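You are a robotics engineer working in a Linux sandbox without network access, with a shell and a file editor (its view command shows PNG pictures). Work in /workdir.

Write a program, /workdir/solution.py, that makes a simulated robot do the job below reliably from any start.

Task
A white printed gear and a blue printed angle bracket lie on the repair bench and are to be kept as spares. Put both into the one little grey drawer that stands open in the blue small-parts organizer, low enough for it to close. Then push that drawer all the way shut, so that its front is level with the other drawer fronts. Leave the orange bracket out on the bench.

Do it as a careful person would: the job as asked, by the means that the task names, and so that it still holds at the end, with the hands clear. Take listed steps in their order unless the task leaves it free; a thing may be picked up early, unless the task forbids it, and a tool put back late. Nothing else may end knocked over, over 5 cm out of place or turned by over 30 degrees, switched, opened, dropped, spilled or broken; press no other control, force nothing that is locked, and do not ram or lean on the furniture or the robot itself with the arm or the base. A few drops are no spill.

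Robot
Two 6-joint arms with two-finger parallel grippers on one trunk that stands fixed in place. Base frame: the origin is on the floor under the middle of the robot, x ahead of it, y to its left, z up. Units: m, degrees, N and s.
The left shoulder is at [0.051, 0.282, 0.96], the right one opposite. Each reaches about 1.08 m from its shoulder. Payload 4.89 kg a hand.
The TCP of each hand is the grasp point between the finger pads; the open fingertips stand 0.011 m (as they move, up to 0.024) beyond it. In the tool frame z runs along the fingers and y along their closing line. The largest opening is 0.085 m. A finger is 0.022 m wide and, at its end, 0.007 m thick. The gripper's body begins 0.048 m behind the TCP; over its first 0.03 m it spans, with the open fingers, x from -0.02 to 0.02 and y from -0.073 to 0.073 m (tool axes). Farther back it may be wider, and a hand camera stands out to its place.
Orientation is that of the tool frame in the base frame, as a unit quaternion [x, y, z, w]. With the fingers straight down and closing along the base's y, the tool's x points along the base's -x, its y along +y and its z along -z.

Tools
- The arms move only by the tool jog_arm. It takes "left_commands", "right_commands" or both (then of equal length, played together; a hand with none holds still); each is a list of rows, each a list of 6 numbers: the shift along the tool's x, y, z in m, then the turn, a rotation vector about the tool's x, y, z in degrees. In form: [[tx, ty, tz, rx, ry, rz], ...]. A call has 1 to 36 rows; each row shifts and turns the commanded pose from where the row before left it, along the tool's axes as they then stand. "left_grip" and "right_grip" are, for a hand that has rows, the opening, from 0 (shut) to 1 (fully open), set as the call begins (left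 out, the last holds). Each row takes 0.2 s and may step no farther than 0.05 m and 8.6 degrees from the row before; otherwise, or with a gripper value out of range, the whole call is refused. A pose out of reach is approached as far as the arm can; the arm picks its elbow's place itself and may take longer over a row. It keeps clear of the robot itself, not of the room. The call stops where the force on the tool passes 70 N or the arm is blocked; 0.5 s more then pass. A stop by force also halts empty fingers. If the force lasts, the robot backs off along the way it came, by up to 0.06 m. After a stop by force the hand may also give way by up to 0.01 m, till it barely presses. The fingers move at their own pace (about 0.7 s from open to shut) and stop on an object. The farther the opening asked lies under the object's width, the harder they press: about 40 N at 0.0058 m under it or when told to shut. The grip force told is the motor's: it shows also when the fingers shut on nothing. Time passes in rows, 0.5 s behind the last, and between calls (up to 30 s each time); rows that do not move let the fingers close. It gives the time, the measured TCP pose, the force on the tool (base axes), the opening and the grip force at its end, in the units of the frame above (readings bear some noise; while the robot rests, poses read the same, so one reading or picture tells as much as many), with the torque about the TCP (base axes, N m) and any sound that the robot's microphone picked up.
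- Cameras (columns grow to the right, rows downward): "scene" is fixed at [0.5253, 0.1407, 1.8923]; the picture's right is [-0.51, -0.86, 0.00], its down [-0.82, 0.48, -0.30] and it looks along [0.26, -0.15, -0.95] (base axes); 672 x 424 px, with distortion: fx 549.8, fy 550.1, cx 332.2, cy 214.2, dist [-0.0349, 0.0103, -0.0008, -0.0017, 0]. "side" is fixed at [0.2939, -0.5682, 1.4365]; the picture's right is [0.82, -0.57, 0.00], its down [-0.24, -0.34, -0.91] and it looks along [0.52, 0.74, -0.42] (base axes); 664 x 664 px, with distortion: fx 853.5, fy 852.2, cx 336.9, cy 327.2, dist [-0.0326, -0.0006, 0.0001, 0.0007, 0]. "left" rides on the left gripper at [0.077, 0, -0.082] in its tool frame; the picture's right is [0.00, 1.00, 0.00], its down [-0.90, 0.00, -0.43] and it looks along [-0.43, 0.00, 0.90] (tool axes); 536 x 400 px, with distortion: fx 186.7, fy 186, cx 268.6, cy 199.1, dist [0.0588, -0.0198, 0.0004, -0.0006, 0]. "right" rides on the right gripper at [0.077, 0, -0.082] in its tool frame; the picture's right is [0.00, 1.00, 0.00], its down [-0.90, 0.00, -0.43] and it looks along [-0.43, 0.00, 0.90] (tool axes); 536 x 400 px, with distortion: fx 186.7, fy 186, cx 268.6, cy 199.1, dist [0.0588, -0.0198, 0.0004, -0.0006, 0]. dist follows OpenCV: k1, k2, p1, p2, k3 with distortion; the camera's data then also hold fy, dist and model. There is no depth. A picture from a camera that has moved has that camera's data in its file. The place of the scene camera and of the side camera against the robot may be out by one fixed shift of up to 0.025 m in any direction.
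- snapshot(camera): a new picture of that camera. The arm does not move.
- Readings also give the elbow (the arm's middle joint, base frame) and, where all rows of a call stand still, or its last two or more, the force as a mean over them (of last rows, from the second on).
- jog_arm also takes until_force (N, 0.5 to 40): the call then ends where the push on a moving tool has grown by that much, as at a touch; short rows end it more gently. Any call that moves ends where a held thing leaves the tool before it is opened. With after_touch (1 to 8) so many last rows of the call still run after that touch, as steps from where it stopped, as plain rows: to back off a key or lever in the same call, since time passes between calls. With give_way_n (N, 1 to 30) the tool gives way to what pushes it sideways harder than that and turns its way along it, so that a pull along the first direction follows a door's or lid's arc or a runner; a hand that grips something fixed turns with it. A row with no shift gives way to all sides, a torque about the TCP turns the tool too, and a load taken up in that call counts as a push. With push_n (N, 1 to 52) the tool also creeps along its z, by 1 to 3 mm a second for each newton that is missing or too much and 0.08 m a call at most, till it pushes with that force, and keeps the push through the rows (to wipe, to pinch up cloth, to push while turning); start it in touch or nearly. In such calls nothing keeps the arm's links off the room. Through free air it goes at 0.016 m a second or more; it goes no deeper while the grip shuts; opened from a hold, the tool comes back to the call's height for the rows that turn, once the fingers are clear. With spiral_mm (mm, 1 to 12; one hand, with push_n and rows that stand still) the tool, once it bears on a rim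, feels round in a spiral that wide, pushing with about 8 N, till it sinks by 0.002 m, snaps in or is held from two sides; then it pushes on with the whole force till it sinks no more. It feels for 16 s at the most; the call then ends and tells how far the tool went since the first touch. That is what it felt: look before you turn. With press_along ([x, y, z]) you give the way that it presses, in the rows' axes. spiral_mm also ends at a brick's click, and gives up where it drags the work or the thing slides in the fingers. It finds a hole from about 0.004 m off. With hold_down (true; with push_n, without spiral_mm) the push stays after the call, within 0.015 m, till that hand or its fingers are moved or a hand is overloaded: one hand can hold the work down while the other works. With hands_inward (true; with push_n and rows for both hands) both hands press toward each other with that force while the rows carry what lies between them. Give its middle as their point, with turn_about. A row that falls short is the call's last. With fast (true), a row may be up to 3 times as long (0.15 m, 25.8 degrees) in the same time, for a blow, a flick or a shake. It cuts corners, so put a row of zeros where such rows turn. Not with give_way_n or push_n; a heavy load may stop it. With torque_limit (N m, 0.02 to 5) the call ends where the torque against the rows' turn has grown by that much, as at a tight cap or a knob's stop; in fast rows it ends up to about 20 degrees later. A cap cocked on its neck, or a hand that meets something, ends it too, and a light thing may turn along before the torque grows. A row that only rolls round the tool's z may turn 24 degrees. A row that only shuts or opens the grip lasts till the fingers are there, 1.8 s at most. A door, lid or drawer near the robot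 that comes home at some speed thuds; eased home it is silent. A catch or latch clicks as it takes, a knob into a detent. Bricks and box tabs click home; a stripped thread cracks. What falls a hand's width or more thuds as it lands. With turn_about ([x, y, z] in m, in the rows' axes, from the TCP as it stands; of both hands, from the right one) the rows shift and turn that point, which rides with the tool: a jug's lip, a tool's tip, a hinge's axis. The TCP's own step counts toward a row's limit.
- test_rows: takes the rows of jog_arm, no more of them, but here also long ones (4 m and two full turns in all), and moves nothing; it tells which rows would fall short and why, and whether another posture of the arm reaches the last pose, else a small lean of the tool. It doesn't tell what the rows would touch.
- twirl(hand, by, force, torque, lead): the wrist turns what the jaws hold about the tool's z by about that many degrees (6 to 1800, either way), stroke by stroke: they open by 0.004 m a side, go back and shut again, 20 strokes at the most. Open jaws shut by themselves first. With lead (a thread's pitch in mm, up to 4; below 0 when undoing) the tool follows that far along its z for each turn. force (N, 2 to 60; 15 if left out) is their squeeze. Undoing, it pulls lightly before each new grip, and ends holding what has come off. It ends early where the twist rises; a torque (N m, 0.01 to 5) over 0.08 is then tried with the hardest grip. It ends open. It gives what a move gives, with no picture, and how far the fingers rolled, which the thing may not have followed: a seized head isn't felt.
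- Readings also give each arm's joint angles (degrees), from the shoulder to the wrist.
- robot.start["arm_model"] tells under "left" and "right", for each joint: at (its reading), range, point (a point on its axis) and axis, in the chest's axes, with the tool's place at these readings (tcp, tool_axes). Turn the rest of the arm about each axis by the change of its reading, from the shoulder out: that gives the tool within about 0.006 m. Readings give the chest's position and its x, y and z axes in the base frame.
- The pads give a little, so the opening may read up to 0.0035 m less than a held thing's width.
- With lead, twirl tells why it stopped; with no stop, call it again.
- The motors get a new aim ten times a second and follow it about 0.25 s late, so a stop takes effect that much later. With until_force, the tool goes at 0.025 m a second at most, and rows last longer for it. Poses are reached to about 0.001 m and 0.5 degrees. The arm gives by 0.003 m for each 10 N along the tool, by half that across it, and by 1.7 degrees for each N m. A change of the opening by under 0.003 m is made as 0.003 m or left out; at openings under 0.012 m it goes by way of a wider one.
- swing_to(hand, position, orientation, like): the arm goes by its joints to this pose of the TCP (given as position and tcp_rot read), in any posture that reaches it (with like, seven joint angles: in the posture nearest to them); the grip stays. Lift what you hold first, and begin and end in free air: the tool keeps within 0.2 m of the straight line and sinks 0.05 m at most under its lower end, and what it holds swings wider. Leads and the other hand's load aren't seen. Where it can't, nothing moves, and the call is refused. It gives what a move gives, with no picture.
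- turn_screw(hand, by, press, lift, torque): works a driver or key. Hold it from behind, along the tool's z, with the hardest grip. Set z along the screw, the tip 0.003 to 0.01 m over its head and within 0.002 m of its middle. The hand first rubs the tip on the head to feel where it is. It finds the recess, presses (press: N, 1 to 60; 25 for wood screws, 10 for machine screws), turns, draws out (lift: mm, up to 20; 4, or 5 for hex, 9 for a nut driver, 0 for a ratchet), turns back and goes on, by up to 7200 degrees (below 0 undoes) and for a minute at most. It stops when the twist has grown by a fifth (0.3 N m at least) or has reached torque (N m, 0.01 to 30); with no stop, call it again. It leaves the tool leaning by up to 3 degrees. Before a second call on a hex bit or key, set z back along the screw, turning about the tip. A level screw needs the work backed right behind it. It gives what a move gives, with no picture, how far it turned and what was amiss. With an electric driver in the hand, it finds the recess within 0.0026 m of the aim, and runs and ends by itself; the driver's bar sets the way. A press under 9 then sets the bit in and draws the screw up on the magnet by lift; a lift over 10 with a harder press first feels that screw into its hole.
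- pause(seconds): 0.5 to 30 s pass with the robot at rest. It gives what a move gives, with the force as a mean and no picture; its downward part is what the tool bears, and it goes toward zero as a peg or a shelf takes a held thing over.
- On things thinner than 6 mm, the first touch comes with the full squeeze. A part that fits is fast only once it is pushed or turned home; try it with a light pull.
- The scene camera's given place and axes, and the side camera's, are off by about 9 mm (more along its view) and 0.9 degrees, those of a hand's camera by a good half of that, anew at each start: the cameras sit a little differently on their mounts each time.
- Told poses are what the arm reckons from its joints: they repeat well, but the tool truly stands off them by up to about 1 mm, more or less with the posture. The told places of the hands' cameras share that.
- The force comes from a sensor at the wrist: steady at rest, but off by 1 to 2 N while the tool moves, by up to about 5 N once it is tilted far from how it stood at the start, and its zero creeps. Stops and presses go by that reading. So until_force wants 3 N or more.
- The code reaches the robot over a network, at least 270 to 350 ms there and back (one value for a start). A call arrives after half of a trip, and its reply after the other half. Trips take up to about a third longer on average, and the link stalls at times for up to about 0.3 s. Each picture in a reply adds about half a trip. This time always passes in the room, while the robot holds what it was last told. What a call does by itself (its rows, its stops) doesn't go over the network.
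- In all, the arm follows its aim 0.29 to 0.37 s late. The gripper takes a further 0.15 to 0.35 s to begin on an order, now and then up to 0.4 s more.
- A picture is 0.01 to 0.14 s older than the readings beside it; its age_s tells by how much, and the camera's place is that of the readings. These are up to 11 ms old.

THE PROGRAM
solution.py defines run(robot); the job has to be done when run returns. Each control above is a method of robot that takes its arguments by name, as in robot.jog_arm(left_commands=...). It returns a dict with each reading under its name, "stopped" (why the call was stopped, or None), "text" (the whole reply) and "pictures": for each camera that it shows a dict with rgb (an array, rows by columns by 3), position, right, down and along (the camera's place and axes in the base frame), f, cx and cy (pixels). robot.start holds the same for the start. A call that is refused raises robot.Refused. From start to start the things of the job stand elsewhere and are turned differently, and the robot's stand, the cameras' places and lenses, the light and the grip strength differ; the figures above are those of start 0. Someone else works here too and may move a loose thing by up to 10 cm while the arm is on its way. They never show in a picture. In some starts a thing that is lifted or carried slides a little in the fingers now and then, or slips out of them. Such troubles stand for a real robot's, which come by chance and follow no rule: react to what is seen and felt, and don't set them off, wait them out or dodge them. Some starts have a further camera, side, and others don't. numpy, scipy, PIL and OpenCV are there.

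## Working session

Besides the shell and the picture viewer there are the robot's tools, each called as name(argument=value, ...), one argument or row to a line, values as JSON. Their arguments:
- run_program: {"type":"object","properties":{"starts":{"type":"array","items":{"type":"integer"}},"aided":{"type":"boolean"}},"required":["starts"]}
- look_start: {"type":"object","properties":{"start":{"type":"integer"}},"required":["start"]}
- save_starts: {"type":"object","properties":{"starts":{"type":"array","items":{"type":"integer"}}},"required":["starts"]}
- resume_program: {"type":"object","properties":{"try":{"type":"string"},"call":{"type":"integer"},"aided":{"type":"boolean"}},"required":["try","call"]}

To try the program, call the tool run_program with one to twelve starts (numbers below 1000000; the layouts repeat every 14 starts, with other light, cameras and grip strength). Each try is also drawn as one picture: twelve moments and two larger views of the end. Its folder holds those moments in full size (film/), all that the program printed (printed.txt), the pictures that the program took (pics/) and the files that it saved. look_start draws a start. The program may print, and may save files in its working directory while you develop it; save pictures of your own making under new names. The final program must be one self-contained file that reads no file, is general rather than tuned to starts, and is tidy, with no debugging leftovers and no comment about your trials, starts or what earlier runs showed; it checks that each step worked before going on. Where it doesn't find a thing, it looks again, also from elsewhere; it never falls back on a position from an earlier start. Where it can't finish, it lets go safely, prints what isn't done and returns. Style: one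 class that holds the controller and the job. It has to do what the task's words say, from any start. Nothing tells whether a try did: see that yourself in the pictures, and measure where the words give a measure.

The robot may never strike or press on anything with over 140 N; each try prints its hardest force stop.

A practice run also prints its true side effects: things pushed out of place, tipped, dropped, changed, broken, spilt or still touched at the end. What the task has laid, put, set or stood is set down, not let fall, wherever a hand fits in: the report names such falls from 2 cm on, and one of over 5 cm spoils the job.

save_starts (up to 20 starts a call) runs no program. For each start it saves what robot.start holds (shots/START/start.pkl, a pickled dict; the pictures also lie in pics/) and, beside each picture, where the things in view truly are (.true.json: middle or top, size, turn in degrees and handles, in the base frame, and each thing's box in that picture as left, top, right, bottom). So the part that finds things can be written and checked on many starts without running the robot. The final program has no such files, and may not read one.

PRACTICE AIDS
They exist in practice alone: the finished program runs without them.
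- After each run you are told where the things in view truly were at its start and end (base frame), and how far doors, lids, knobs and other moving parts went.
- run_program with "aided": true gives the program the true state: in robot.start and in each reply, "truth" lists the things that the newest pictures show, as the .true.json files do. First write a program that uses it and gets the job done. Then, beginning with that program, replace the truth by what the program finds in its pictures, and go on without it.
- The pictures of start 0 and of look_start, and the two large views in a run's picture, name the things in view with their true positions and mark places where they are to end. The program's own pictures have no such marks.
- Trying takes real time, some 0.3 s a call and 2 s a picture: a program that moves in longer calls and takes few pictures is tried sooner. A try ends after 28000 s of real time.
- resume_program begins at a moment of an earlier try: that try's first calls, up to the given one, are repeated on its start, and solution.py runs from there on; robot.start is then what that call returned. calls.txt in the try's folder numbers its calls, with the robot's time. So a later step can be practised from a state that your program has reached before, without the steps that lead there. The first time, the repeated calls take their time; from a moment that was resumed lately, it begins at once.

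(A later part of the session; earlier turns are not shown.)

```bash
cd /workdir && sed -n 400,790p main.py
```

```text
        base = self.arms[hand].base
        rest = np.array([base[0] + 0.4, base[1], BENCH + 0.33, 0, 0])
        if self.short_of(rest) > 0.03:
            self.travel(rest, opening=FULL_OPENING)

    def use(self, hand):
        """Work with this hand from now on, with the other one out of its way."""
        if hand != self.hand:
            self.park(HANDS[1 - HANDS.index(hand)])
            self.hand = hand
        if self.calibrated and hand not in self.calibrated:
            self.calibrated.add(hand)
            self.fit_drawer(self.look_round_drawer(), case=True, mount=True)

    # ------------------------------------------------------------------ clearance

    def to_drawer(self, points):
        return (points - self.drawer[:3]) @ turn("z", self.drawer[3])

    def from_drawer(self, places):
        """Points or hand poses given in the drawer's frame, in the base frame."""
        places = np.array(places, float)
        places[..., :3] = places[..., :3] @ turn("z", self.drawer[3]).T + self.drawer[:3]
        places[..., 3:4] += self.drawer[3]
        return places

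    def in_drawer(self, point, margin=0.0):
        x, y, _ = self.to_drawer(np.asarray(point))
        return -margin < x < DEPTH and abs(y) < HALF_WIDTH + margin

    def ground(self, point):
        """The height of what a thing at this place would lie on."""
        return self.drawer[2] + FLOOR * self.in_drawer(point)

    def furniture_gap(self, points):
        """Distance of points from the drawer's walls, the organizer and the handles."""
        out, far_side, handle = self.drawer[4], 3.5 * COLUMN, BAR_OUT + BAR_RADIUS
        boxes = [((0, -HALF_WIDTH, 0), (WALL, HALF_WIDTH, RIM)),
                 ((0, -HALF_WIDTH, 0), (out, WALL - HALF_WIDTH, RIM)),
                 ((0, HALF_WIDTH - WALL, 0), (out, HALF_WIDTH, RIM)),
                 ((-handle, -BAR_HALF, 0), (0, BAR_HALF, BAR_HEIGHT + BAR_RADIUS)),
                 ((out, -CASE_SIDE, RIM), (out + CASE_DEPTH, far_side, CASE_TOP)),
                 ((out, -CASE_SIDE, 0), (out + CASE_DEPTH, -HALF_WIDTH, RIM)),
                 ((out - handle, HALF_WIDTH, 0), (out + CASE_DEPTH, far_side, RIM))]
        boxes += [((out - handle, -BAR_HALF, BAR_HEIGHT + row * ROW - BAR_RADIUS),
                   (out, far_side, BAR_HEIGHT + row * ROW + BAR_RADIUS)) for row in (1, 2)]
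        local = np.moveaxis(self.to_drawer(points).astype(np.float32), -1, 0).copy()
        nearest = np.inf
        for low, high in np.float32(boxes):
            nearest = np.minimum(nearest, sum(np.maximum(0, np.maximum(a - c, c - b)) ** 2 for c, a, b in zip(local, low, high)))
        return np.sqrt(nearest)

    def hidden(self, points, eye):
        """Whether the drawer or the organizer stands between these points and an eye."""
        return self.furniture_gap(np.linspace(points, np.broadcast_to(eye, points.shape), 100)).min(0) < 0.0015

    def clutter_gap(self, points):
        """Distance of points from whatever else may lie round the thing that was last looked at; negative within it."""
        if self.clutter is None:
            return np.ones(points.shape[:-1])
        index = np.moveaxis((points - self.clutter.corner) / self.clutter.cell, -1, 0)
        return ndimage.map_coordinates(self.clutter.distance, index, order=1, cval=1.0)

    def map_clutter(self, views, thing):
        """Carve away the space through which some view shows bare bench, the floor or the thing itself."""
        cell, shape = 0.004, (101, 101, 28)
        corner = np.array([*thing.origin[:2] - 0.2, self.drawer[2]])
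        points = corner + cell * grid(*map(np.arange, shape))
        height = points[:, 2] - corner[2]
        filled, bench = (height > 0.006) & (height < CLUTTER), 0
        for view in views:
            green = view.rgb[..., 1]
            mat = view.mat > 0.4
            bare = wide_parts(mat & (green > 0.45 * np.median(np.r_[green[mat], 100])), 5, 0)
            outline = cv2.convexHull(self.project(view, placed(thing, "corners")).round().astype(np.int32))
            cv2.polylines(cv2.fillConvexPoly(bare, outline, 1), [outline], True, 1, 7)
            bench = np.maximum(bench, sample(bare, self.project(view, points[height == 0])))
            bare = np.maximum(bare, wide_parts(view.grey > 0.3, 45, 6))
            filled[filled] = sample(bare, self.project(view, points[filled])) < 0.5
        filled = ndimage.binary_opening(filled.reshape(shape), np.ones((2, 2, 2)))
        distance = ndimage.distance_transform_edt(~filled) - ndimage.distance_transform_edt(filled)
        room = ndimage.distance_transform_edt(np.pad(bench.reshape(shape[:2]) > 0.5, 1))[1:-1, 1:-1]
        self.clutter = SimpleNamespace(corner=corner, cell=cell, distance=cell * distance if filled.any() else distance + 1,
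                                       free_spots=points[height == 0].reshape(*shape[:2], 3)[::5, ::5][cell * room[::5, ::5] > 0.055])

    # ------------------------------------------------------------------ cameras

    def snapshot(self, camera):
        return make_view(camera, self.robot.snapshot(camera=camera)["pictures"][camera])

    def eye(self, view, mount=None):
        """The camera's place and axes, corrected for how it sits on its mount."""
        mount = self.mounts[view.camera] if mount is None else mount
        return view.position + view.axes @ mount[:3], view.axes @ Rotation.from_rotvec(mount[3:]).as_matrix()

    def project(self, view, points, mount=None):
        position, axes = self.eye(view, mount)
        x, y, z = np.moveaxis((points - position) @ axes, -1, 0)
        x, y = x / np.maximum(z, 1e-4), y / np.maximum(z, 1e-4)
        k1, k2, p1, p2, k3 = view.dist
        r2 = np.minimum(x * x + y * y, ((view.centre / view.focus) ** 2).sum())
        gain = 1 + r2 * (k1 + r2 * (k2 + r2 * k3)) + 2 * (p1 * np.clip(y, -2, 2) + p2 * np.clip(x, -2, 2))
        return np.clip(np.stack([x * gain + p2 * r2, y * gain + p1 * r2], -1) * view.focus + view.centre, -3e3, 3e3)

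    def plan_view(self, view, image, middle, half, cell):
        """The image laid onto the level square round this middle, and the places of its cells."""
        steps = cell * np.arange(-round(half / cell), round(half / cell) + 1)
        places = (grid(steps, steps, (0,)) + middle).reshape(len(steps), len(steps), 3)
        return sample(image, self.project(view, places)), places

    def viewpoint(self, target, eye, margin):
        """The hand pose whose camera sees the target well and is as near to the wanted eye as can be."""
        arm, bearing = self.arms[self.hand], self.bearing(self.hand, target)
        options = grid(np.arange(-0.5, 0.11, 0.025), (-0.04, 0, 0.04), (0, 0.03, 0.07, 0.13),
                       np.arange(-160, 161, 16), np.arange(-30, 41, 10))
        eyes = eye + options[:, :3] @ turn("z", bearing).T
        poses = np.c_[eyes, options[:, 3:] + (bearing, 0)]
        axes = tool_axes(poses)
        sight = np.einsum("ni,nij->nj", target - eyes, axes) @ arm.camera_axes
        across, down = sight[:, :2].T / np.maximum(sight[:, 2], 1e-3)
        poses[:, :3] -= axes @ arm.camera_place
        cost = ((options[:, :3] ** 2).sum(1) / 0.04 ** 2 + (across / 0.3) ** 2 + ((down + 0.2) / 0.35) ** 2
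                + (poses[:, 4] / 25) ** 2 + ((poses[:, 3] - self.unwound(self.hand, self.pose())[3]) / 150) ** 2
                + self.strain(self.hand, poses))
        usable = np.isfinite(cost) & (down > -0.75) & (down < 0.1) & (np.abs(across) < 0.8)
        skin = hand_skin(FULL_OPENING)
        points = carried(poses[usable], skin[::11])
        usable[usable] = (self.furniture_gap(points).min(1) > margin) & (points[..., 2].min(1) > BENCH + CLUTTER + 0.008)

        def examine(index):
            if self.furniture_gap(carried(poses[index], skin)).min() < margin:
                return np.inf, None
            return 8 * self.hidden(target + ring(0.02, 0, 8), eyes[index]).mean(), poses[index]

        return next(ranked(np.where(usable, cost, np.inf), examine, 600), (None,))[-1]

    def look(self, target, eye, margin=0.018):
        """A picture of the target from the working hand."""
        pose = self.viewpoint(target, eye, margin)
        if pose is not None:
            self.travel(pose, opening=FULL_OPENING)
        return self.snapshot(self.hand)

    # ------------------------------------------------------------------ seeing the drawer

    def likeness(self, views, places):
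        """How well the organizer with its open drawer, standing at these places (x, y, yaw), explains the views."""
        cos, sin = np.cos(np.radians(places[:, 2:])), np.sin(np.radians(places[:, 2:]))
        score = np.zeros(len(places))
        for colour, weight, local in PATCHES:
            x, y, z = local.T
            points = np.stack([places[:, :1] + cos * x - sin * y, places[:, 1:2] + sin * x + cos * y, BENCH + z + 0 * cos], -1)
            for view in views:
                score += weight * sample(getattr(view, colour), self.project(view, points)).mean(1)
        return score / len(views)

    def likeliest_near(self, views, place, shift, spin):
        for shrink in (1, 0.6, 0.36, 0.2):
            places = place + grid(*[np.linspace(-shrink, shrink, 7)] * 3) * (shift, shift, spin)
            scores = self.likeness(views, places)
            place = places[scores > scores.max() - 0.02].mean(0)
        return place

    def spot_drawer(self, views):
        """The likeliest place (x, y, yaw) of the drawer, judged by colours alone."""
        spots = grid(np.arange(-1.0, 1.3, 0.02), np.arange(-1.5, 1.5, 0.02), (BENCH + RIM,))
        spots = spots[np.min([apart(spots, arm.base) for arm in self.arms.values()], 0) < 1.2]
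        promise = sum(sample(view.grey, self.project(view, spots[:, None] + ring(0.035, 0, 8))).mean(1)
                      * np.minimum(sample(view.mat, self.project(view, spots[:, None] + ring(0.11, -0.03, 16))).mean(1), 0.5)
                      for view in views)
        spots = spots[np.argsort(-promise)[:500], :2]
        places = np.vstack([np.c_[spots - 0.045 * turn("z", yaw)[:2, 0], np.full(len(spots), yaw)] for yaw in range(0, 360, 8)])
        return self.likeliest_near(views, places[self.likeness(views, places).argmax()], 0.025, 8)

    def organizer_edges(self, view):
        """Rows of visible edge points in the drawer's frame: place, direction, the way to the paler side,
        whether the edge stays with the case, and whether it shows by colour rather than by brightness."""
        eye, out = self.to_drawer(self.eye(view)[0]), self.drawer[4]
        x, y, z = np.eye(3)
        edges = []

        def add(start, way, length, pale, in_case, step, by_colour=False):
            for point in start + np.outer(np.arange(step / 2, length, step), way):
                edges.append([*point, *way, *pale, in_case, by_colour])

        def add_rod(start, way, length, radius, in_case):
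            side = np.cross(way, start + way * length / 2 + in_case * out * x - eye)
            side /= np.linalg.norm(side)
            for pale in (side, -side):
                add(start + radius * pale, way, length, pale, in_case, 0.005)

        for column, row in itertools.product(range(3), range(3)):
            front, in_case = column * COLUMN * y + row * ROW * z, column + row > 0
            add_rod(front + (-BAR_OUT, 0.002 - BAR_HALF, BAR_HEIGHT), y, 2 * BAR_HALF - 0.004, BAR_RADIUS, in_case)
            for sign, level in ((-1, BOTTOM), (1, RIM)):
                if in_case:
                    add(front + (0, sign * HALF_WIDTH, BOTTOM), z, RIM - BOTTOM, -sign * y, True, 0.008)
                    add(front + (0, -HALF_WIDTH, level), y, 2 * HALF_WIDTH, -sign * z, True, 0.016)
                else:
                    add_rod(front + (-0.016, sign * POST_SIDE, BAR_HEIGHT), x, 0.014, POST_RADIUS, False)
        front_seen = eye[0] < 0
        add((0, -HALF_WIDTH, BOTTOM if front_seen else RIM), y, 2 * HALF_WIDTH, x, False, 0.004, True)
        for sign in (-1, 1):
            side_seen = sign * eye[1] > HALF_WIDTH
            add((0, sign * HALF_WIDTH, BOTTOM if side_seen else RIM), x, out - 0.03, -sign * y, False, 0.004, True)
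            if side_seen != front_seen:
                add((0, sign * HALF_WIDTH, BOTTOM), z, RIM - BOTTOM, x if side_seen else -sign * y, False, 0.004, True)
        edges = np.array(edges)
        points = edges[:, :3] + np.outer(edges[:, 9] * out, x)
        sight = points[:, None] + np.linspace(0.02, 0.6, 30)[:, None] * (eye - points)[:, None]
        behind = ((sight > (0, -HALF_WIDTH, 0)) & (sight < (out, HALF_WIDTH, RIM))).all(-1).any(1)
        return edges[~(behind & (edges[:, 9] > 0))]

    def edge_pixels(self, view, edges, drawer, mount=None, shift=0.0):
        points = edges[:, :3] + np.outer(edges[:, 9], (drawer[4], 0, 0)) + shift
        return self.project(view, points @ turn("z", drawer[3]).T + drawer[:3], mount)

    def match_edges(self, view, spread):
        """The edge points in the clear, their normals in the picture, where along these it has such an edge, and how surely."""
        edges = self.organizer_edges(view)
        pixels = self.edge_pixels(view, edges, self.drawer)
        along, pale = (self.edge_pixels(view, edges, self.drawer, shift=0.001 * edges[:, i:i + 3]) - pixels for i in (3, 6))
        normal = along[:, ::-1] * (1, -1) / np.maximum(np.linalg.norm(along, axis=1, keepdims=True), 1e-9)
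        normal *= np.sign((normal * pale).sum(1, keepdims=True))
        offsets = np.arange(-2.5 * spread - 2, 2.5 * spread + 2.1, 0.5)
        strip = pixels[:, None] + offsets[:, None] * normal[:, None]
        red, green, _ = np.moveaxis(sample(view.rgb, strip), -1, 0)
        profile = np.where(edges[:, 10:] > 0, 3 * (red - 0.82 * green), red)
        slope = 2 * ndimage.gaussian_filter1d(profile, 1.4, axis=1, order=1, mode="nearest")
        step = np.maximum(slope, 0) ** 2 * sample(view.clear, strip)
        weight = step / (60 + ndimage.maximum_filter1d(step, 13, axis=1)) * np.exp(-0.5 * (offsets / spread) ** 2)
        total = weight.sum(1)
        found = (pixels * normal).sum(1) + weight @ offsets / (total + 1e-9)
        use = sample(view.clear, pixels) > 0.9
        return edges[use], normal[use], found[use], (total / (total + 0.5))[use]

    def fit_drawer(self, views, case=False, mount=False):
        """Fit how far the drawer is out to the edges in the working hand's views, and with that the case and the
        camera's mount if asked. The fit is kept only if it meets most edges; returns the share that it meets."""
        before = self.drawer, self.mounts[self.hand]
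        expected = np.r_[slid(self.drawer, 0)[:2], BENCH, self.drawer[3:], np.zeros(6) if mount else before[1]]
        doubt = np.r_[CASE_DOUBT, SLIDE_DOUBT, MOUNT_DOUBT]
        free = np.array([case] * 4 + [True] + [mount] * 6)
        values = np.r_[slid(self.drawer, 0)[:4], self.drawer[4], before[1]]

        def misses(guess, matches):
            values[free] = guess
            drawer = slid(np.r_[values[:4], 0], values[4])
            return np.concatenate([((values - expected) / doubt)[free]] + [
                ((self.edge_pixels(view, edges, drawer, values[5:]) * normal).sum(1) - found) * sure
                for view, (edges, normal, found, sure) in zip(views, matches)])

        for spread in np.repeat((8, 5, 3, 2, 1.2) if case else (4, 2, 1.2), 4):
            matches = [self.match_edges(view, spread) for view in views]
            values[free] = least_squares(misses, values[free], args=(matches,), x_scale=doubt[free], loss="soft_l1",
                                         f_scale=spread / 2, max_nfev=3).x
            self.drawer, self.mounts[self.hand] = slid(np.r_[values[:4], 0], values[4]), values[5:].copy()
        met = np.concatenate([sure > 0.6 for *_, sure in matches])
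        own = np.concatenate([edges[:, 9] == 0 for edges, *_ in matches])
        share = min(met[part].sum() / max(part.sum(), 30) for part in ((own, ~own) if case else (own,)))
        if share < 0.7:
            self.drawer, self.mounts[self.hand] = before
        return share

    def look_round_drawer(self):
        return [self.look(self.from_drawer((0.03, 0, RIM + 0.003)), self.from_drawer(eye), 0.03)
                for eye in ((-0.1, -0.13, 0.19), (-0.1, 0, 0.2), (-0.1, 0.13, 0.19))]

    def drawer_guesses(self):
        """Places of the drawer, from ever wider looks round."""
        first = {camera: make_view(camera, picture) for camera, picture in self.robot.start["pictures"].items()}
        yield self.spot_drawer([first["scene"]])
        for hand in HANDS:
            self.park(hand)
        fixed = [self.snapshot(camera) for camera in self.fixed_cameras]
        yield self.spot_drawer(fixed[:1])
        yield self.spot_drawer(fixed + [first[hand] for hand in HANDS])
        for hand, swing in itertools.product(HANDS, (-25, 25, 75)):
            self.use(hand)
            base = self.arms[hand].base
            yaw = swing * np.sign(base[1])
            self.move([*base[:2] + 0.55 * turn("z", yaw)[:2, 0], BENCH + 0.33, yaw, 25])
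            yield self.spot_drawer([self.snapshot(hand)])

    def find_drawer(self):
        """Find the open drawer and measure it closely, and on it how the nearer hand's camera sits."""
        for guess in self.drawer_guesses():
            self.use(self.nearest_first(guess)[0])
            self.drawer = np.array([*guess[:2], BENCH, guess[2], OPEN])
            overview = self.look(self.from_drawer((0.05, 0, RIM + 0.003)), self.from_drawer((-0.14, 0, 0.31)), 0.07)
            for x, y in self.likeliest_near([overview], guess, 0.05, 2)[:2] + 0.02 * grid(*[(0, -1, 1)] * 2):
                self.drawer = np.array([x, y, BENCH, guess[2], OPEN])
                if self.fit_drawer([overview], case=True, mount=True) > 0.8:
                    if self.fit_drawer([overview, *self.look_round_drawer()], case=True, mount=True) > 0.75:
                        self.calibrated.add(self.hand)
                        return
                    self.park(self.hand)
                    break
            self.drawer, self.mounts[self.hand] = None, np.zeros(6)
        raise RuntimeError("the open drawer was not found")

    # ------------------------------------------------------------------ seeing the things

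    def blobs(self, model, view, middle, half):
        """Places on the bench where the view shows a patch of the thing's colour and size, the likeliest first."""
        inner, outer = (0.018, 0.034) if model is GEAR else (0.014, 0.062)
        level = np.array([*middle[:2], BENCH + 0.012])
        colour, places = self.plan_view(view, getattr(view, model.colour), level, half + outer, 0.003)
        mat = self.plan_view(view, view.mat, level, half + outer, 0.003)[0]
        radius = np.hypot(*np.mgrid[-23:24, -23:24]) * 0.003
        core, rim = (mask / mask.sum() for mask in (radius < inner, np.abs(radius - outer) < 0.004))
        score = cv2.filter2D(colour, -1, core - rim) - 0.6 * ramp(cv2.filter2D(mat, -1, rim), 0.6, 0)
        score[apart(places, middle) > half] = 0
        found = []
        while score.max() > 0.45 and len(found) < 8:
            labels = ndimage.label(score > 0.7 * score.max())[0]
            patch = labels == labels.ravel()[score.argmax()]
            place = places[patch].mean(0)
            found.append((score.max() - 0.4 * apart(place, middle), place))
            score[patch | (apart(places, place) < 0.045)] = 0
        return [place for _, place in sorted(found, key=lambda blob: -blob[0]) if not self.in_drawer(place)]

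    def gear_signs(self, view, middle, half):
        """For each place of a level square: how clearly the view shows a ring of teeth round it, and a bore in it."""
        shade, pale = (self.plan_view(view, image, middle, half + 0.028, 0.001)[0] for image in (view.shade, view.dim_grey))
        x, y = np.mgrid[-28:29, -28:29] * 0.001
        band = np.exp(-0.5 * ((np.hypot(x, y) - GEAR_RADIUS + 0.0025) / 0.0016) ** 2)
        band /= band.sum()
        detail = shade - cv2.GaussianBlur(shade, (0, 0), 3)
        wave = np.hypot(*[cv2.filter2D(detail, -1, band * part(TEETH * np.arctan2(y, x))) for part in (np.cos, np.sin)])
        teeth = wave / np.sqrt(np.maximum(cv2.filter2D(detail ** 2, -1, band), 0) + 0.02 ** 2)
        soft = cv2.GaussianBlur(shade, (0, 0), 1.2)
        bore = cv2.erode(soft, np.uint8(np.abs(np.hypot(x, y) - 0.0055) < 0.0005)[21:-21, 21:-21]) - soft
        return (np.array([teeth, 0.5 * np.maximum(bore, -0.1)]) * ramp(cv2.blur(pale, (25, 25)), 0.2, 0.5))[:, 28:-28, 28:-28]

    def fit_gear(self, views, near, half):
        """The gear as these views show it, or None. The bore lies above the teeth unless the gear is upside down."""
        levels = [np.array([*near[:2], BENCH + z]) for z in np.arange(0.002, 0.058, 0.002)]
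        signs = np.array([[self.gear_signs(view, level, half) for level in levels] for view in views])
        teeth, bore, hub = signs[:, :, 0], signs[:, :, 1], round((GEAR_HEIGHT - GEAR_DISC) / 0.002)
        scores = np.array([teeth[:, :-hub] + bore[:, hub:], teeth[:, hub:] + bore[:, hub:]])
        smooth = ndimage.gaussian_filter(scores.mean(1), (0, 0.7, 0.7, 0.7), mode="nearest")
        rest, level, i, j = np.unravel_index(smooth.argmax(), smooth.shape)
        if np.median(scores[rest, :, level, i, j]) < 0.28:
            return None
        foot = levels[level + hub] + (0.001 * i - half, 0.001 * j - half, -GEAR_HEIGHT)
        if foot[2] - self.ground(foot) < 0.0065:
            foot[2] = self.ground(foot)
        rest = GEAR.rests[rest]
        return SimpleNamespace(model=GEAR, rest=rest, axes=rest.axes, origin=foot - (0, 0, rest.foot))

    def blue_outline(self, view, middle, half, ways):
        """The eye, how far the blue patch reaches each way on the level of the middle, and which ends are seen freely."""
        blue, places = self.plan_view(view, view.blue, middle, half, 0.0007)
        labels = ndimage.label(blue > 0.45)[0]
        sizes = np.bincount(labels.ravel(), minlength=2)[1:]
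        if sizes.max() < 600:
            return None
        places = places[labels == 1 + sizes.argmax()]
        reach = places @ ways.T
        eye, beyond = self.eye(view)[0], places[reach.argmax(0)] + 0.003 * ways
        return eye, reach.max(0), (sample(view.clear, self.project(view, beyond)) > 0.9) & ~self.hidden(beyond, eye)

    def fit_bracket(self, views, near, half):
        """The bracket whose outlines fit these views best, or None."""
        middle, ways = np.array([*near[:2], BENCH + 0.022]), ring(1, 0, 24)
        outlines = [outline for view in views if (outline := self.blue_outline(view, middle, half + 0.05, ways))]
        if len(outlines) < 2:
            return None
        eyes, reach, free = map(np.array, zip(*outlines))
        centre = 2 * (reach @ ways).mean(0) / len(ways)
        ground = self.ground(centre)

        def lying(values, rest):
            axes = Rotation.from_rotvec([*values[4:], 0]).as_matrix() @ turn("z", np.degrees(values[3])) @ rest.axes
            return SimpleNamespace(model=BRACKET, rest=rest, axes=axes, origin=values[:3] - (0, 0, (BRACKET.corners @ axes[2]).min()))

        def misses(values, rest):
            rays = placed(lying(values, rest), "core") - eyes[:, None]
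            scale = (middle[2] - eyes[:, None, 2:]) / rays[..., 2:]
            miss = ((eyes[:, None] + rays * scale) @ ways.T + FILLET * scale).max(1) - reach
            return np.r_[np.where(free, miss, np.minimum(miss, 0)).ravel(), values[2] - ground, values[4:] / 30] / 0.001

        fit, rest = min(((least_squares(misses, [*centre[:2], ground, yaw, 0, 0], args=(rest,), loss="soft_l1", max_nfev=15,
                                        x_scale=[0.01] * 3 + [0.3] * 3), rest)
                         for rest in BRACKET.rests for yaw in np.radians(np.arange(0, 360, 60))), key=lambda pair: pair[0].cost)
        if fit.cost > 10 + free.sum():
            return None
        flat = fit.x[2] - ground < 0.004 and np.hypot(*fit.x[4:]) < np.radians(6)
        return lying(np.r_[fit.x[:2], ground, fit.x[3], 0, 0] if flat else fit.x, rest)
```

```bash
cd /workdir && sed -n 790,1140p main.py
```

```text
    def still_there(self, thing):
        view = self.snapshot(self.hand)
        pixels = self.project(view, placed(thing, "inner"))
        clear = sample(view.clear, pixels) > 0.9
        return clear.sum() < 5 or sample(getattr(view, thing.model.colour), pixels)[clear].mean() > 0.7

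    def fit(self, model, views, near, half):
        return (self.fit_gear if model is GEAR else self.fit_bracket)(views, near, half)

    def inspect_drawer(self, model):
        """The thing as it lies in the drawer, or None. The second round of looks goes in under the case."""
        self.use(self.nearest_first(self.drawer)[0])
        self.clutter = None
        for depth, eye_depth, eye_height in ((0.068, 0.025, 0.19), (0.15, -0.04, 0.16)):
            middle = self.from_drawer((depth, 0, 0.024))
            views = [self.look(middle, self.from_drawer((eye_depth, side, eye_height))) for side in (-0.06, 0, 0.06)]
            self.fit_drawer(views)
            thing = self.fit(model, views, middle, 0.052)
            if thing and self.in_drawer(middle_of(thing), 0.01):
                return thing
        return None

    def look_over(self, place):
        """A picture from well above a place on the bench, by a hand that gets near it."""
        hands = self.nearest_first(self.drawer)
        self.use(hands[0] if apart(self.arms[hands[0]].base, place) < 1.0 else self.nearest_first(place)[0])
        place = np.array([*place[:2], BENCH + 0.012])
        return self.look(place, place + turn("z", self.bearing(self.hand, place)) @ (-0.1, 0, 0.26))

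    def inspect_bench(self, model, place, overview):
        """The thing as it lies at this place of the overview, or None; also maps what lies round it."""
        ahead = turn("z", self.bearing(self.hand, place))
        views = [overview] + [self.look(place, place + ahead @ eye) for eye in ((0, -0.09, 0.18), (0.06, 0, 0.19), (0, 0.09, 0.18))]
        thing = self.fit(model, views, place, 0.025)
        if thing:
            self.map_clutter(views, thing)
        return thing

    def leads(self, model, last):
        """Places where the thing may be, from ever wider looks round."""
        front, inside = self.from_drawer((-0.15, 0, 0)), self.from_drawer((0.068, 0, 0))
        if last is None:
            yield from self.blobs(model, make_view("scene", self.robot.start["pictures"]["scene"]), front, 0.9)[:1]
        else:
            yield last
            if self.in_drawer(last, 0.1):
                yield front if self.in_drawer(last) else inside
        for hand in HANDS:
            self.park(hand)
        for camera in self.fixed_cameras:
            yield from self.blobs(model, self.snapshot(camera), front, 0.9)[:2]
        yield inside
        yield from self.from_drawer([(-0.15, side, 0) for side in (0, -0.22, -0.44, 0.22, 0.44)] + [(0.03, -0.25, 0)])

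    def find(self, model, last):
        """The thing, looked for first where it was last known to be."""
        refuted = []
        for lead in self.leads(model, last):
            if self.in_drawer(lead):
                thing = self.inspect_drawer(model)
                if thing:
                    return thing
                continue
            overview = self.look_over(lead)
            for place in self.blobs(model, overview, lead, 0.16)[:2]:
                if sum(apart(place, other) < 0.015 for other in refuted) < 2:
                    thing = self.inspect_bench(model, place, overview)
                    if thing:
                        return thing
                    refuted.append(place)
        raise RuntimeError(f"the {model.name} was not found")

    # ------------------------------------------------------------------ planning

    def way_in(self, hand, pose, skin):
        """The cost of coming down straight to this pose, and the pose in free air from which that is done best."""
        if self.furniture_gap(carried(pose, skin)).min() < 0.003:
            return np.inf, None
        inside = self.in_drawer(pose[:3])
        clear = self.drawer[2] + (RIM + 0.02 if inside else CLUTTER + 0.01)
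        best, above_best = np.inf, None
        for back, more_tilt in ((0, 0), (0.02, 0), (0.04, 0), (-0.02, 0), (0, 8), (-0.012, 8), (0.03, 8), (-0.04, 0)):
            above = pose + (*(-back * turn("z", pose[3])[:2, 0]), 0, 0, more_tilt)
            above[2] += clear - carried(above, skin)[:, 2].min()
            path = np.linspace(pose, above, 10)
            cost = self.strain(hand, path[1:]).max() + more_tilt / 16 + abs(back) * (2 if inside else 10)
            if cost < best:
                points = carried(path, skin)
                gap = self.furniture_gap(points).min()
                cost += (0.008 / gap) ** 2 if gap > 0.003 else np.inf
                cost += 0 if inside else lack(self.clutter_gap(points).min(), 0.014, 0.006)
                if cost < best:
                    best, above_best = cost, above
            if best < 0.05:
                break
        return best, above_best

    def grasps(self, hand, thing, release_tilts):
        """Yields the clear ways to take the thing, best first, for letting it go at one of these leans of the hand."""
        options, poses, costs = [], [], []
        for (point, axis, width, cost), flip, tilt in itertools.product(thing.rest.grips, (90, -90), range(-45, 46, 5)):
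            pose, lean = np.array([0, 0, 0, heading(thing.axes @ axis) + flip, tilt], float), np.radians(tilt)
            tip = thing.axes @ point + thing.origin + turn("z", pose[3]) @ (0.008 * np.sin(lean), 0, 0.011 * abs(np.sin(lean)))
            pose[:3] = tip - tool_axes(pose)[:, 2] * tip_reach(width)
            held = in_hand(thing, pose)
            askew = settling(thing.model, tool_axes(grid([0], [0], [0], [0], release_tilts)) @ held.axes)[0].min()
            off_centre = (held.axes @ thing.model.centre + held.origin) @ (np.cos(lean), 0, -np.sin(lean))
            tried = sum(apart(pose, other) < 0.02 and abs(wrap(pose[3] - other[3])) < 40 and abs(tilt - other[4]) < 12
                        for other in self.failed_grasps)
            options.append((width, width + 0.018))
            poses.append(pose)
            costs.append(np.inf if askew > 33 else cost + (askew / 20) ** 2 + (tilt / thing.model.tilt_scale) ** 2 + 4 * tried
                         + ((off_centre - 0.003) / 0.012) ** 2 + 0.2 * (wrap(pose[3] - self.bearing(hand, tip)) / 90) ** 2)

        def examine(index):
            skin = hand_skin(options[index][1])
            if carried(poses[index], skin)[:, 2].min() < self.drawer[2] + 0.003:
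                return np.inf, None
            return self.way_in(hand, poses[index], skin)

        for cost, index, above in ranked(np.array(costs) + self.strain(hand, np.array(poses)), examine):
            yield SimpleNamespace(cost=cost, pose=poses[index], above=above, width=options[index][0], opening=options[index][1])

    def set_downs(self, held, options):
        """For options (x, y, z, yaw, tilt) in the drawer's frame: the hand poses that put the held thing's foot
        there, its corners, the cost of its lean, and how far it sinks once let go."""
        poses = options[:, :5] * (0, 0, 0, 1, 1)
        corners = carried(poses, placed(held, "corners"))
        low, high = corners.min(1), corners.max(1)
        poses[:, :3] = options[:, :3] - np.c_[(low + high)[:, :2] / 2, low[:, 2]]
        lean, sink = settling(held.model, tool_axes(poses) @ held.axes)
        return poses, corners + poses[:, None, :3], np.where(lean < 33, (lean / 20) ** 2, np.inf), sink

    def best_place(self, hand, held, width, poses, costs):
        opening = width + (0.01 if width < 0.03 else 0.006)
        skin = np.vstack([hand_skin(opening), placed(held)])
        for cost, index, above in ranked(costs + self.strain(hand, poses) + 0.3, lambda i: self.way_in(hand, poses[i], skin)):
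            return SimpleNamespace(cost=cost, pose=poses[index], above=above, opening=opening)
        return None

    def drawer_place(self, hand, held, width):
        """How to set the held thing down in the drawer: deep if the other one is to follow, else beside or at worst on it."""
        other = next((thing for name, thing in self.stowed.items() if name != held.model.name), None)
        top = FLOOR if other is None else self.to_drawer(placed(other))[:, 2].max()
        options = grid(np.arange(0.03, 0.112, 0.004), np.arange(-0.032, 0.033, 0.008),
                       sorted({top, *(FLOOR + np.array([0, 0.006, 0.012, 0.022]))}), np.arange(-20, 21, 10), np.arange(0, 46, 5))
        poses, corners, cost, sink = self.set_downs(held, options)
        front, side = corners[..., 0].min(1), HALF_WIDTH - WALL - np.abs(corners[..., 1]).max(1)
        fall = options[:, 2] - FLOOR
        cost += (options[:, 3] / 30) ** 2 + lack(front, 0.015, 0.005) + lack(side, 0.012, 0.005)
        if other is None:
            cost += lack(front, 0.07, 0.008)
        else:
            ways = ring(1, 0, 36).T
            gap = ((corners @ ways).min(1) - (self.to_drawer(placed(other)) @ ways).max(0)).max(1)
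            on_top = (gap <= 0.001) & (options[:, 2] == top) & (corners[..., 2].max(1) < RIM + sink)
            balance = apart(carried(poses, middle_of(held)[None])[:, 0], self.to_drawer(middle_of(other)))
            cost += np.where(on_top, 25 + (balance / 0.004) ** 2, np.where(gap > 0.001, lack(gap, 0.012, 0.004), np.inf))
            fall[on_top] = 0
        cost += fall / 0.003 + lack(0.014, fall + sink, 0.003)
        cost[(front < 0.008) | (side < 0.004)] = np.inf
        return self.best_place(hand, held, width, self.from_drawer(poses), cost)

    def bench_place(self, hand, held, width):
        """How to set the held thing down on free bench, where the hand nearest the drawer can take it easily."""
        spots = self.to_drawer(self.clutter.free_spots)
        turns = grid(np.arange(0, 360, 20), np.arange(-40, 41, 10))
        options = np.c_[np.repeat(spots, len(turns), 0), np.tile(turns, (len(spots), 1))]
        poses, _, cost, _ = self.set_downs(held, options)
        poses, taker = self.from_drawer(poses), self.nearest_first(self.drawer)[0]
        again = [poses * (1, 1, 1, 1, 0) + (0, 0, 0.1, flip, 25) for flip in (0, 180)]
        cost += 2 * self.strain(taker, np.array(again)).min(0) + apart(options, (-0.15, 0)) / 0.1
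        return self.best_place(hand, held, width, poses, cost) if len(spots) else None

    def drawer_tilts(self, hand):
        """The leans of this hand at which it can let go of something in the drawer."""
        tilts = [tilt for tilt in range(20, 46, 5) if self.strain(hand, self.from_drawer([0.06, 0, 0.06, 0, tilt])) < 1.2]
        return [tilts[0] + change for change in (-5, 0, 5)] if tilts else []

    def plans(self, hand, thing, choose_place, release_tilts, extra):
        """A few whole plans for moving the thing with this hand, each holding it in a different way."""
        found, holds = [], []
        for grasp in self.grasps(hand, thing, release_tilts) if release_tilts else ():
            held = in_hand(thing, grasp.pose)
            hold = np.r_[middle_of(held), 0.05 * held.axes[:, 2]]
            if all(np.linalg.norm(hold - other) > 0.002 for other in holds):
                holds.append(hold)
                place = choose_place(hand, held, grasp.width)
                if place:
                    found.append(SimpleNamespace(cost=extra + grasp.cost + place.cost, hand=hand, grasp=grasp, place=place))
            if len(found) == 4 or len(holds) == 10:
                break
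        return found

    def plan(self, thing):
        """The best plan that brings the thing into the drawer or, if it is awkward to take, to a handier place; or None."""
        hands, found = self.nearest_first(self.drawer), []
        for hand, extra in zip(hands, (0, 5)):
            if all(plan.cost > extra for plan in found):
                found += self.plans(hand, thing, self.drawer_place, self.drawer_tilts(hand), extra)
        awkward = all(plan.grasp.cost > 6 for plan in found)
        for hand, extra in zip(hands, (14, 16)):
            if awkward and self.clutter and all(plan.cost > extra for plan in found):
                found += self.plans(hand, thing, self.bench_place, range(-40, 41, 10), extra)
        return min(found, key=lambda plan: plan.cost, default=None)

    # ------------------------------------------------------------------ the job

    def pick(self, thing, grasp):
        """Take hold of the thing, if it is still where it was seen."""
        if not self.travel(grasp.above, opening=grasp.opening):
            self.failed_grasps.append(grasp.pose)
            return
        if self.ease(grasp.pose) < 0.004 and self.still_there(thing):
            self.grip(0)
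            self.holding = abs(self.width() - grasp.width) < 0.004
            if self.holding:
                return
            self.grip(grasp.opening)
        self.failed_grasps.append(grasp.pose)
        self.move(grasp.above, step=0.015)

    def release(self, way):
        self.holding = False
        self.grip(way.opening)
        self.move(way.above, step=0.015)

    def carry(self, thing, grasp, place):
        """Carry the held thing to its place, or back if the way there is barred. Returns where it should be now."""
        held = in_hand(thing, self.pose())

        def whereabouts():
            return carried(self.pose(), middle_of(held)[None])[0]

        self.move(grasp.above, step=0.015)
        if not self.holding:
            self.move(grasp.above, step=0.015)
            return middle_of(thing)
        for way in (place, grasp):
            arrived = self.travel(way.above, held)
            if not self.holding:
                break
            if arrived or way is grasp:
                short = self.ease(way.pose - (0, 0, 0.004, 0, 0))
                if short < 0.024 or not self.holding or way is grasp:
                    spot = whereabouts()
                    self.release(way)
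                    return spot
                self.move(way.above, step=0.015)
            self.failed_grasps.append(grasp.pose)
        return whereabouts()

    def lies_well(self, thing):
        """Whether the thing is under the drawer's rim, and leaves room in front if the other one is to follow."""
        points = self.to_drawer(placed(thing))
        return points[:, 2].max() < RIM + 0.002 and bool(self.stowed or points[:, 0].min() > 0.058)

    def stow(self, model):
        """Get the thing into the drawer and see it lie there."""
        last, shifts = None, 0
        for _ in range(9):
            thing = self.find(model, last)
            inside = self.in_drawer(middle_of(thing))
            shifts += inside
            plan = None if inside and (self.lies_well(thing) or shifts > 3) else self.plan(thing)
            if plan is None and inside:
                self.stowed[model.name] = thing
                return
            if plan is None:
                raise RuntimeError(f"there is no clear way to take the {model.name}")
            self.use(plan.hand)
            self.pick(thing, plan.grasp)
            last = self.carry(thing, plan.grasp, plan.place) if self.holding else middle_of(thing)
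        raise RuntimeError(f"the {model.name} could not be brought into the drawer")

    def push_pose(self, depth, tilt):
        """The pose in which the back of the shut fingers has pushed the handle in by this depth."""
        axes = tool_axes(np.array([0, 0, 0, 0, tilt], float))
        tcp = (depth - BAR_OUT, 0, BAR_HEIGHT) + axes @ (BAR_RADIUS + 0.011, 0, 0.006 - tip_reach(0))
        return self.from_drawer([*tcp, 0, tilt])

    def push_drawer(self):
        """Push the drawer home, ever more slowly, until it stops."""
        out = self.drawer[4]
        tilt = min((45, 40, 35, 30), key=lambda t: self.strain(self.hand, self.push_pose(out + 0.008, t)) + ((t - 30) / 12) ** 2)
        before = self.push_pose(-0.02, tilt)
        above = before + (0, 0, 0.085, 0, 0)
        self.travel(above, opening=0)
        if self.ease(before) < 0.004:
            for left, step, force in ((0.02, 0.005, 15), (0.005, 0.002, 12), (-0.008, 0.0006, 7)):
                if left < out + 0.015:
                    self.move(self.push_pose(out - left, tilt), step=step, until_force=force)
            depth = self.to_drawer(self.pose()[:3])[0] - self.to_drawer(self.push_pose(0, tilt)[:3])[0]
            before = self.push_pose(depth - 0.04, tilt)
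            above = self.push_pose(depth - 0.07, tilt) + (0, 0, 0.085, 0, 0)
            self.move(before, step=0.015)
            self.drawer = slid(self.drawer, np.clip(out - depth, 0, out))
        self.move(above, step=0.02)

    def shut_drawer(self):
        """Shut the drawer and see that its front is level with the others."""
        self.use(self.nearest_first(self.drawer)[0])
        for _ in range(3):
            self.push_drawer()
            target = self.from_drawer((-BAR_OUT - 0.01, 0, 0.04))
            views = [self.look(target, self.from_drawer((-0.14, side, 0.19))) for side in (-0.06, 0.06)]
            self.fit_drawer(views, case=True)
            if self.drawer[4] < 0.002:
                return
        raise RuntimeError(f"the drawer still stands out by {1000 * self.drawer[4]:.0f} mm")

    def let_go(self):
        """Set down whatever is still held, and take the hand away."""
        if self.holding:
            above = self.pose()
            self.ease(above - (0, 0, above[2] - BENCH - 0.025, 0, 0))
            self.release(SimpleNamespace(opening=self.width() + 0.01, above=above))
        self.park(self.hand or HANDS[0])

    def attempt(self, step, *arguments):
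        """Run a step of the job; True if it worked, else says why not."""
        try:
            step(*arguments)
            return True
        except Exception as trouble:
            print(f"Trouble: {trouble}")
            if step != self.let_go:
                self.attempt(self.let_go)
            return False

    def run(self):
        if self.attempt(self.find_drawer):
            for model in (GEAR, BRACKET) * 2:
                if model.name not in self.stowed:
                    self.attempt(self.stow, model)
        missing = [model.name for model in (GEAR, BRACKET) if model.name not in self.stowed]
        if missing:
            print(f"Not done: the {' and the '.join(missing)} did not get into the drawer, which is left open.")
        elif not self.attempt(self.shut_drawer):
            print("Not done: the gear and the bracket are in the drawer, but it is not shut.")
        else:
            self.attempt(self.let_go)
            print("Done: the gear and the bracket are in the drawer, and it is shut.")


def run(robot):
    SparesJob(robot).run()
```

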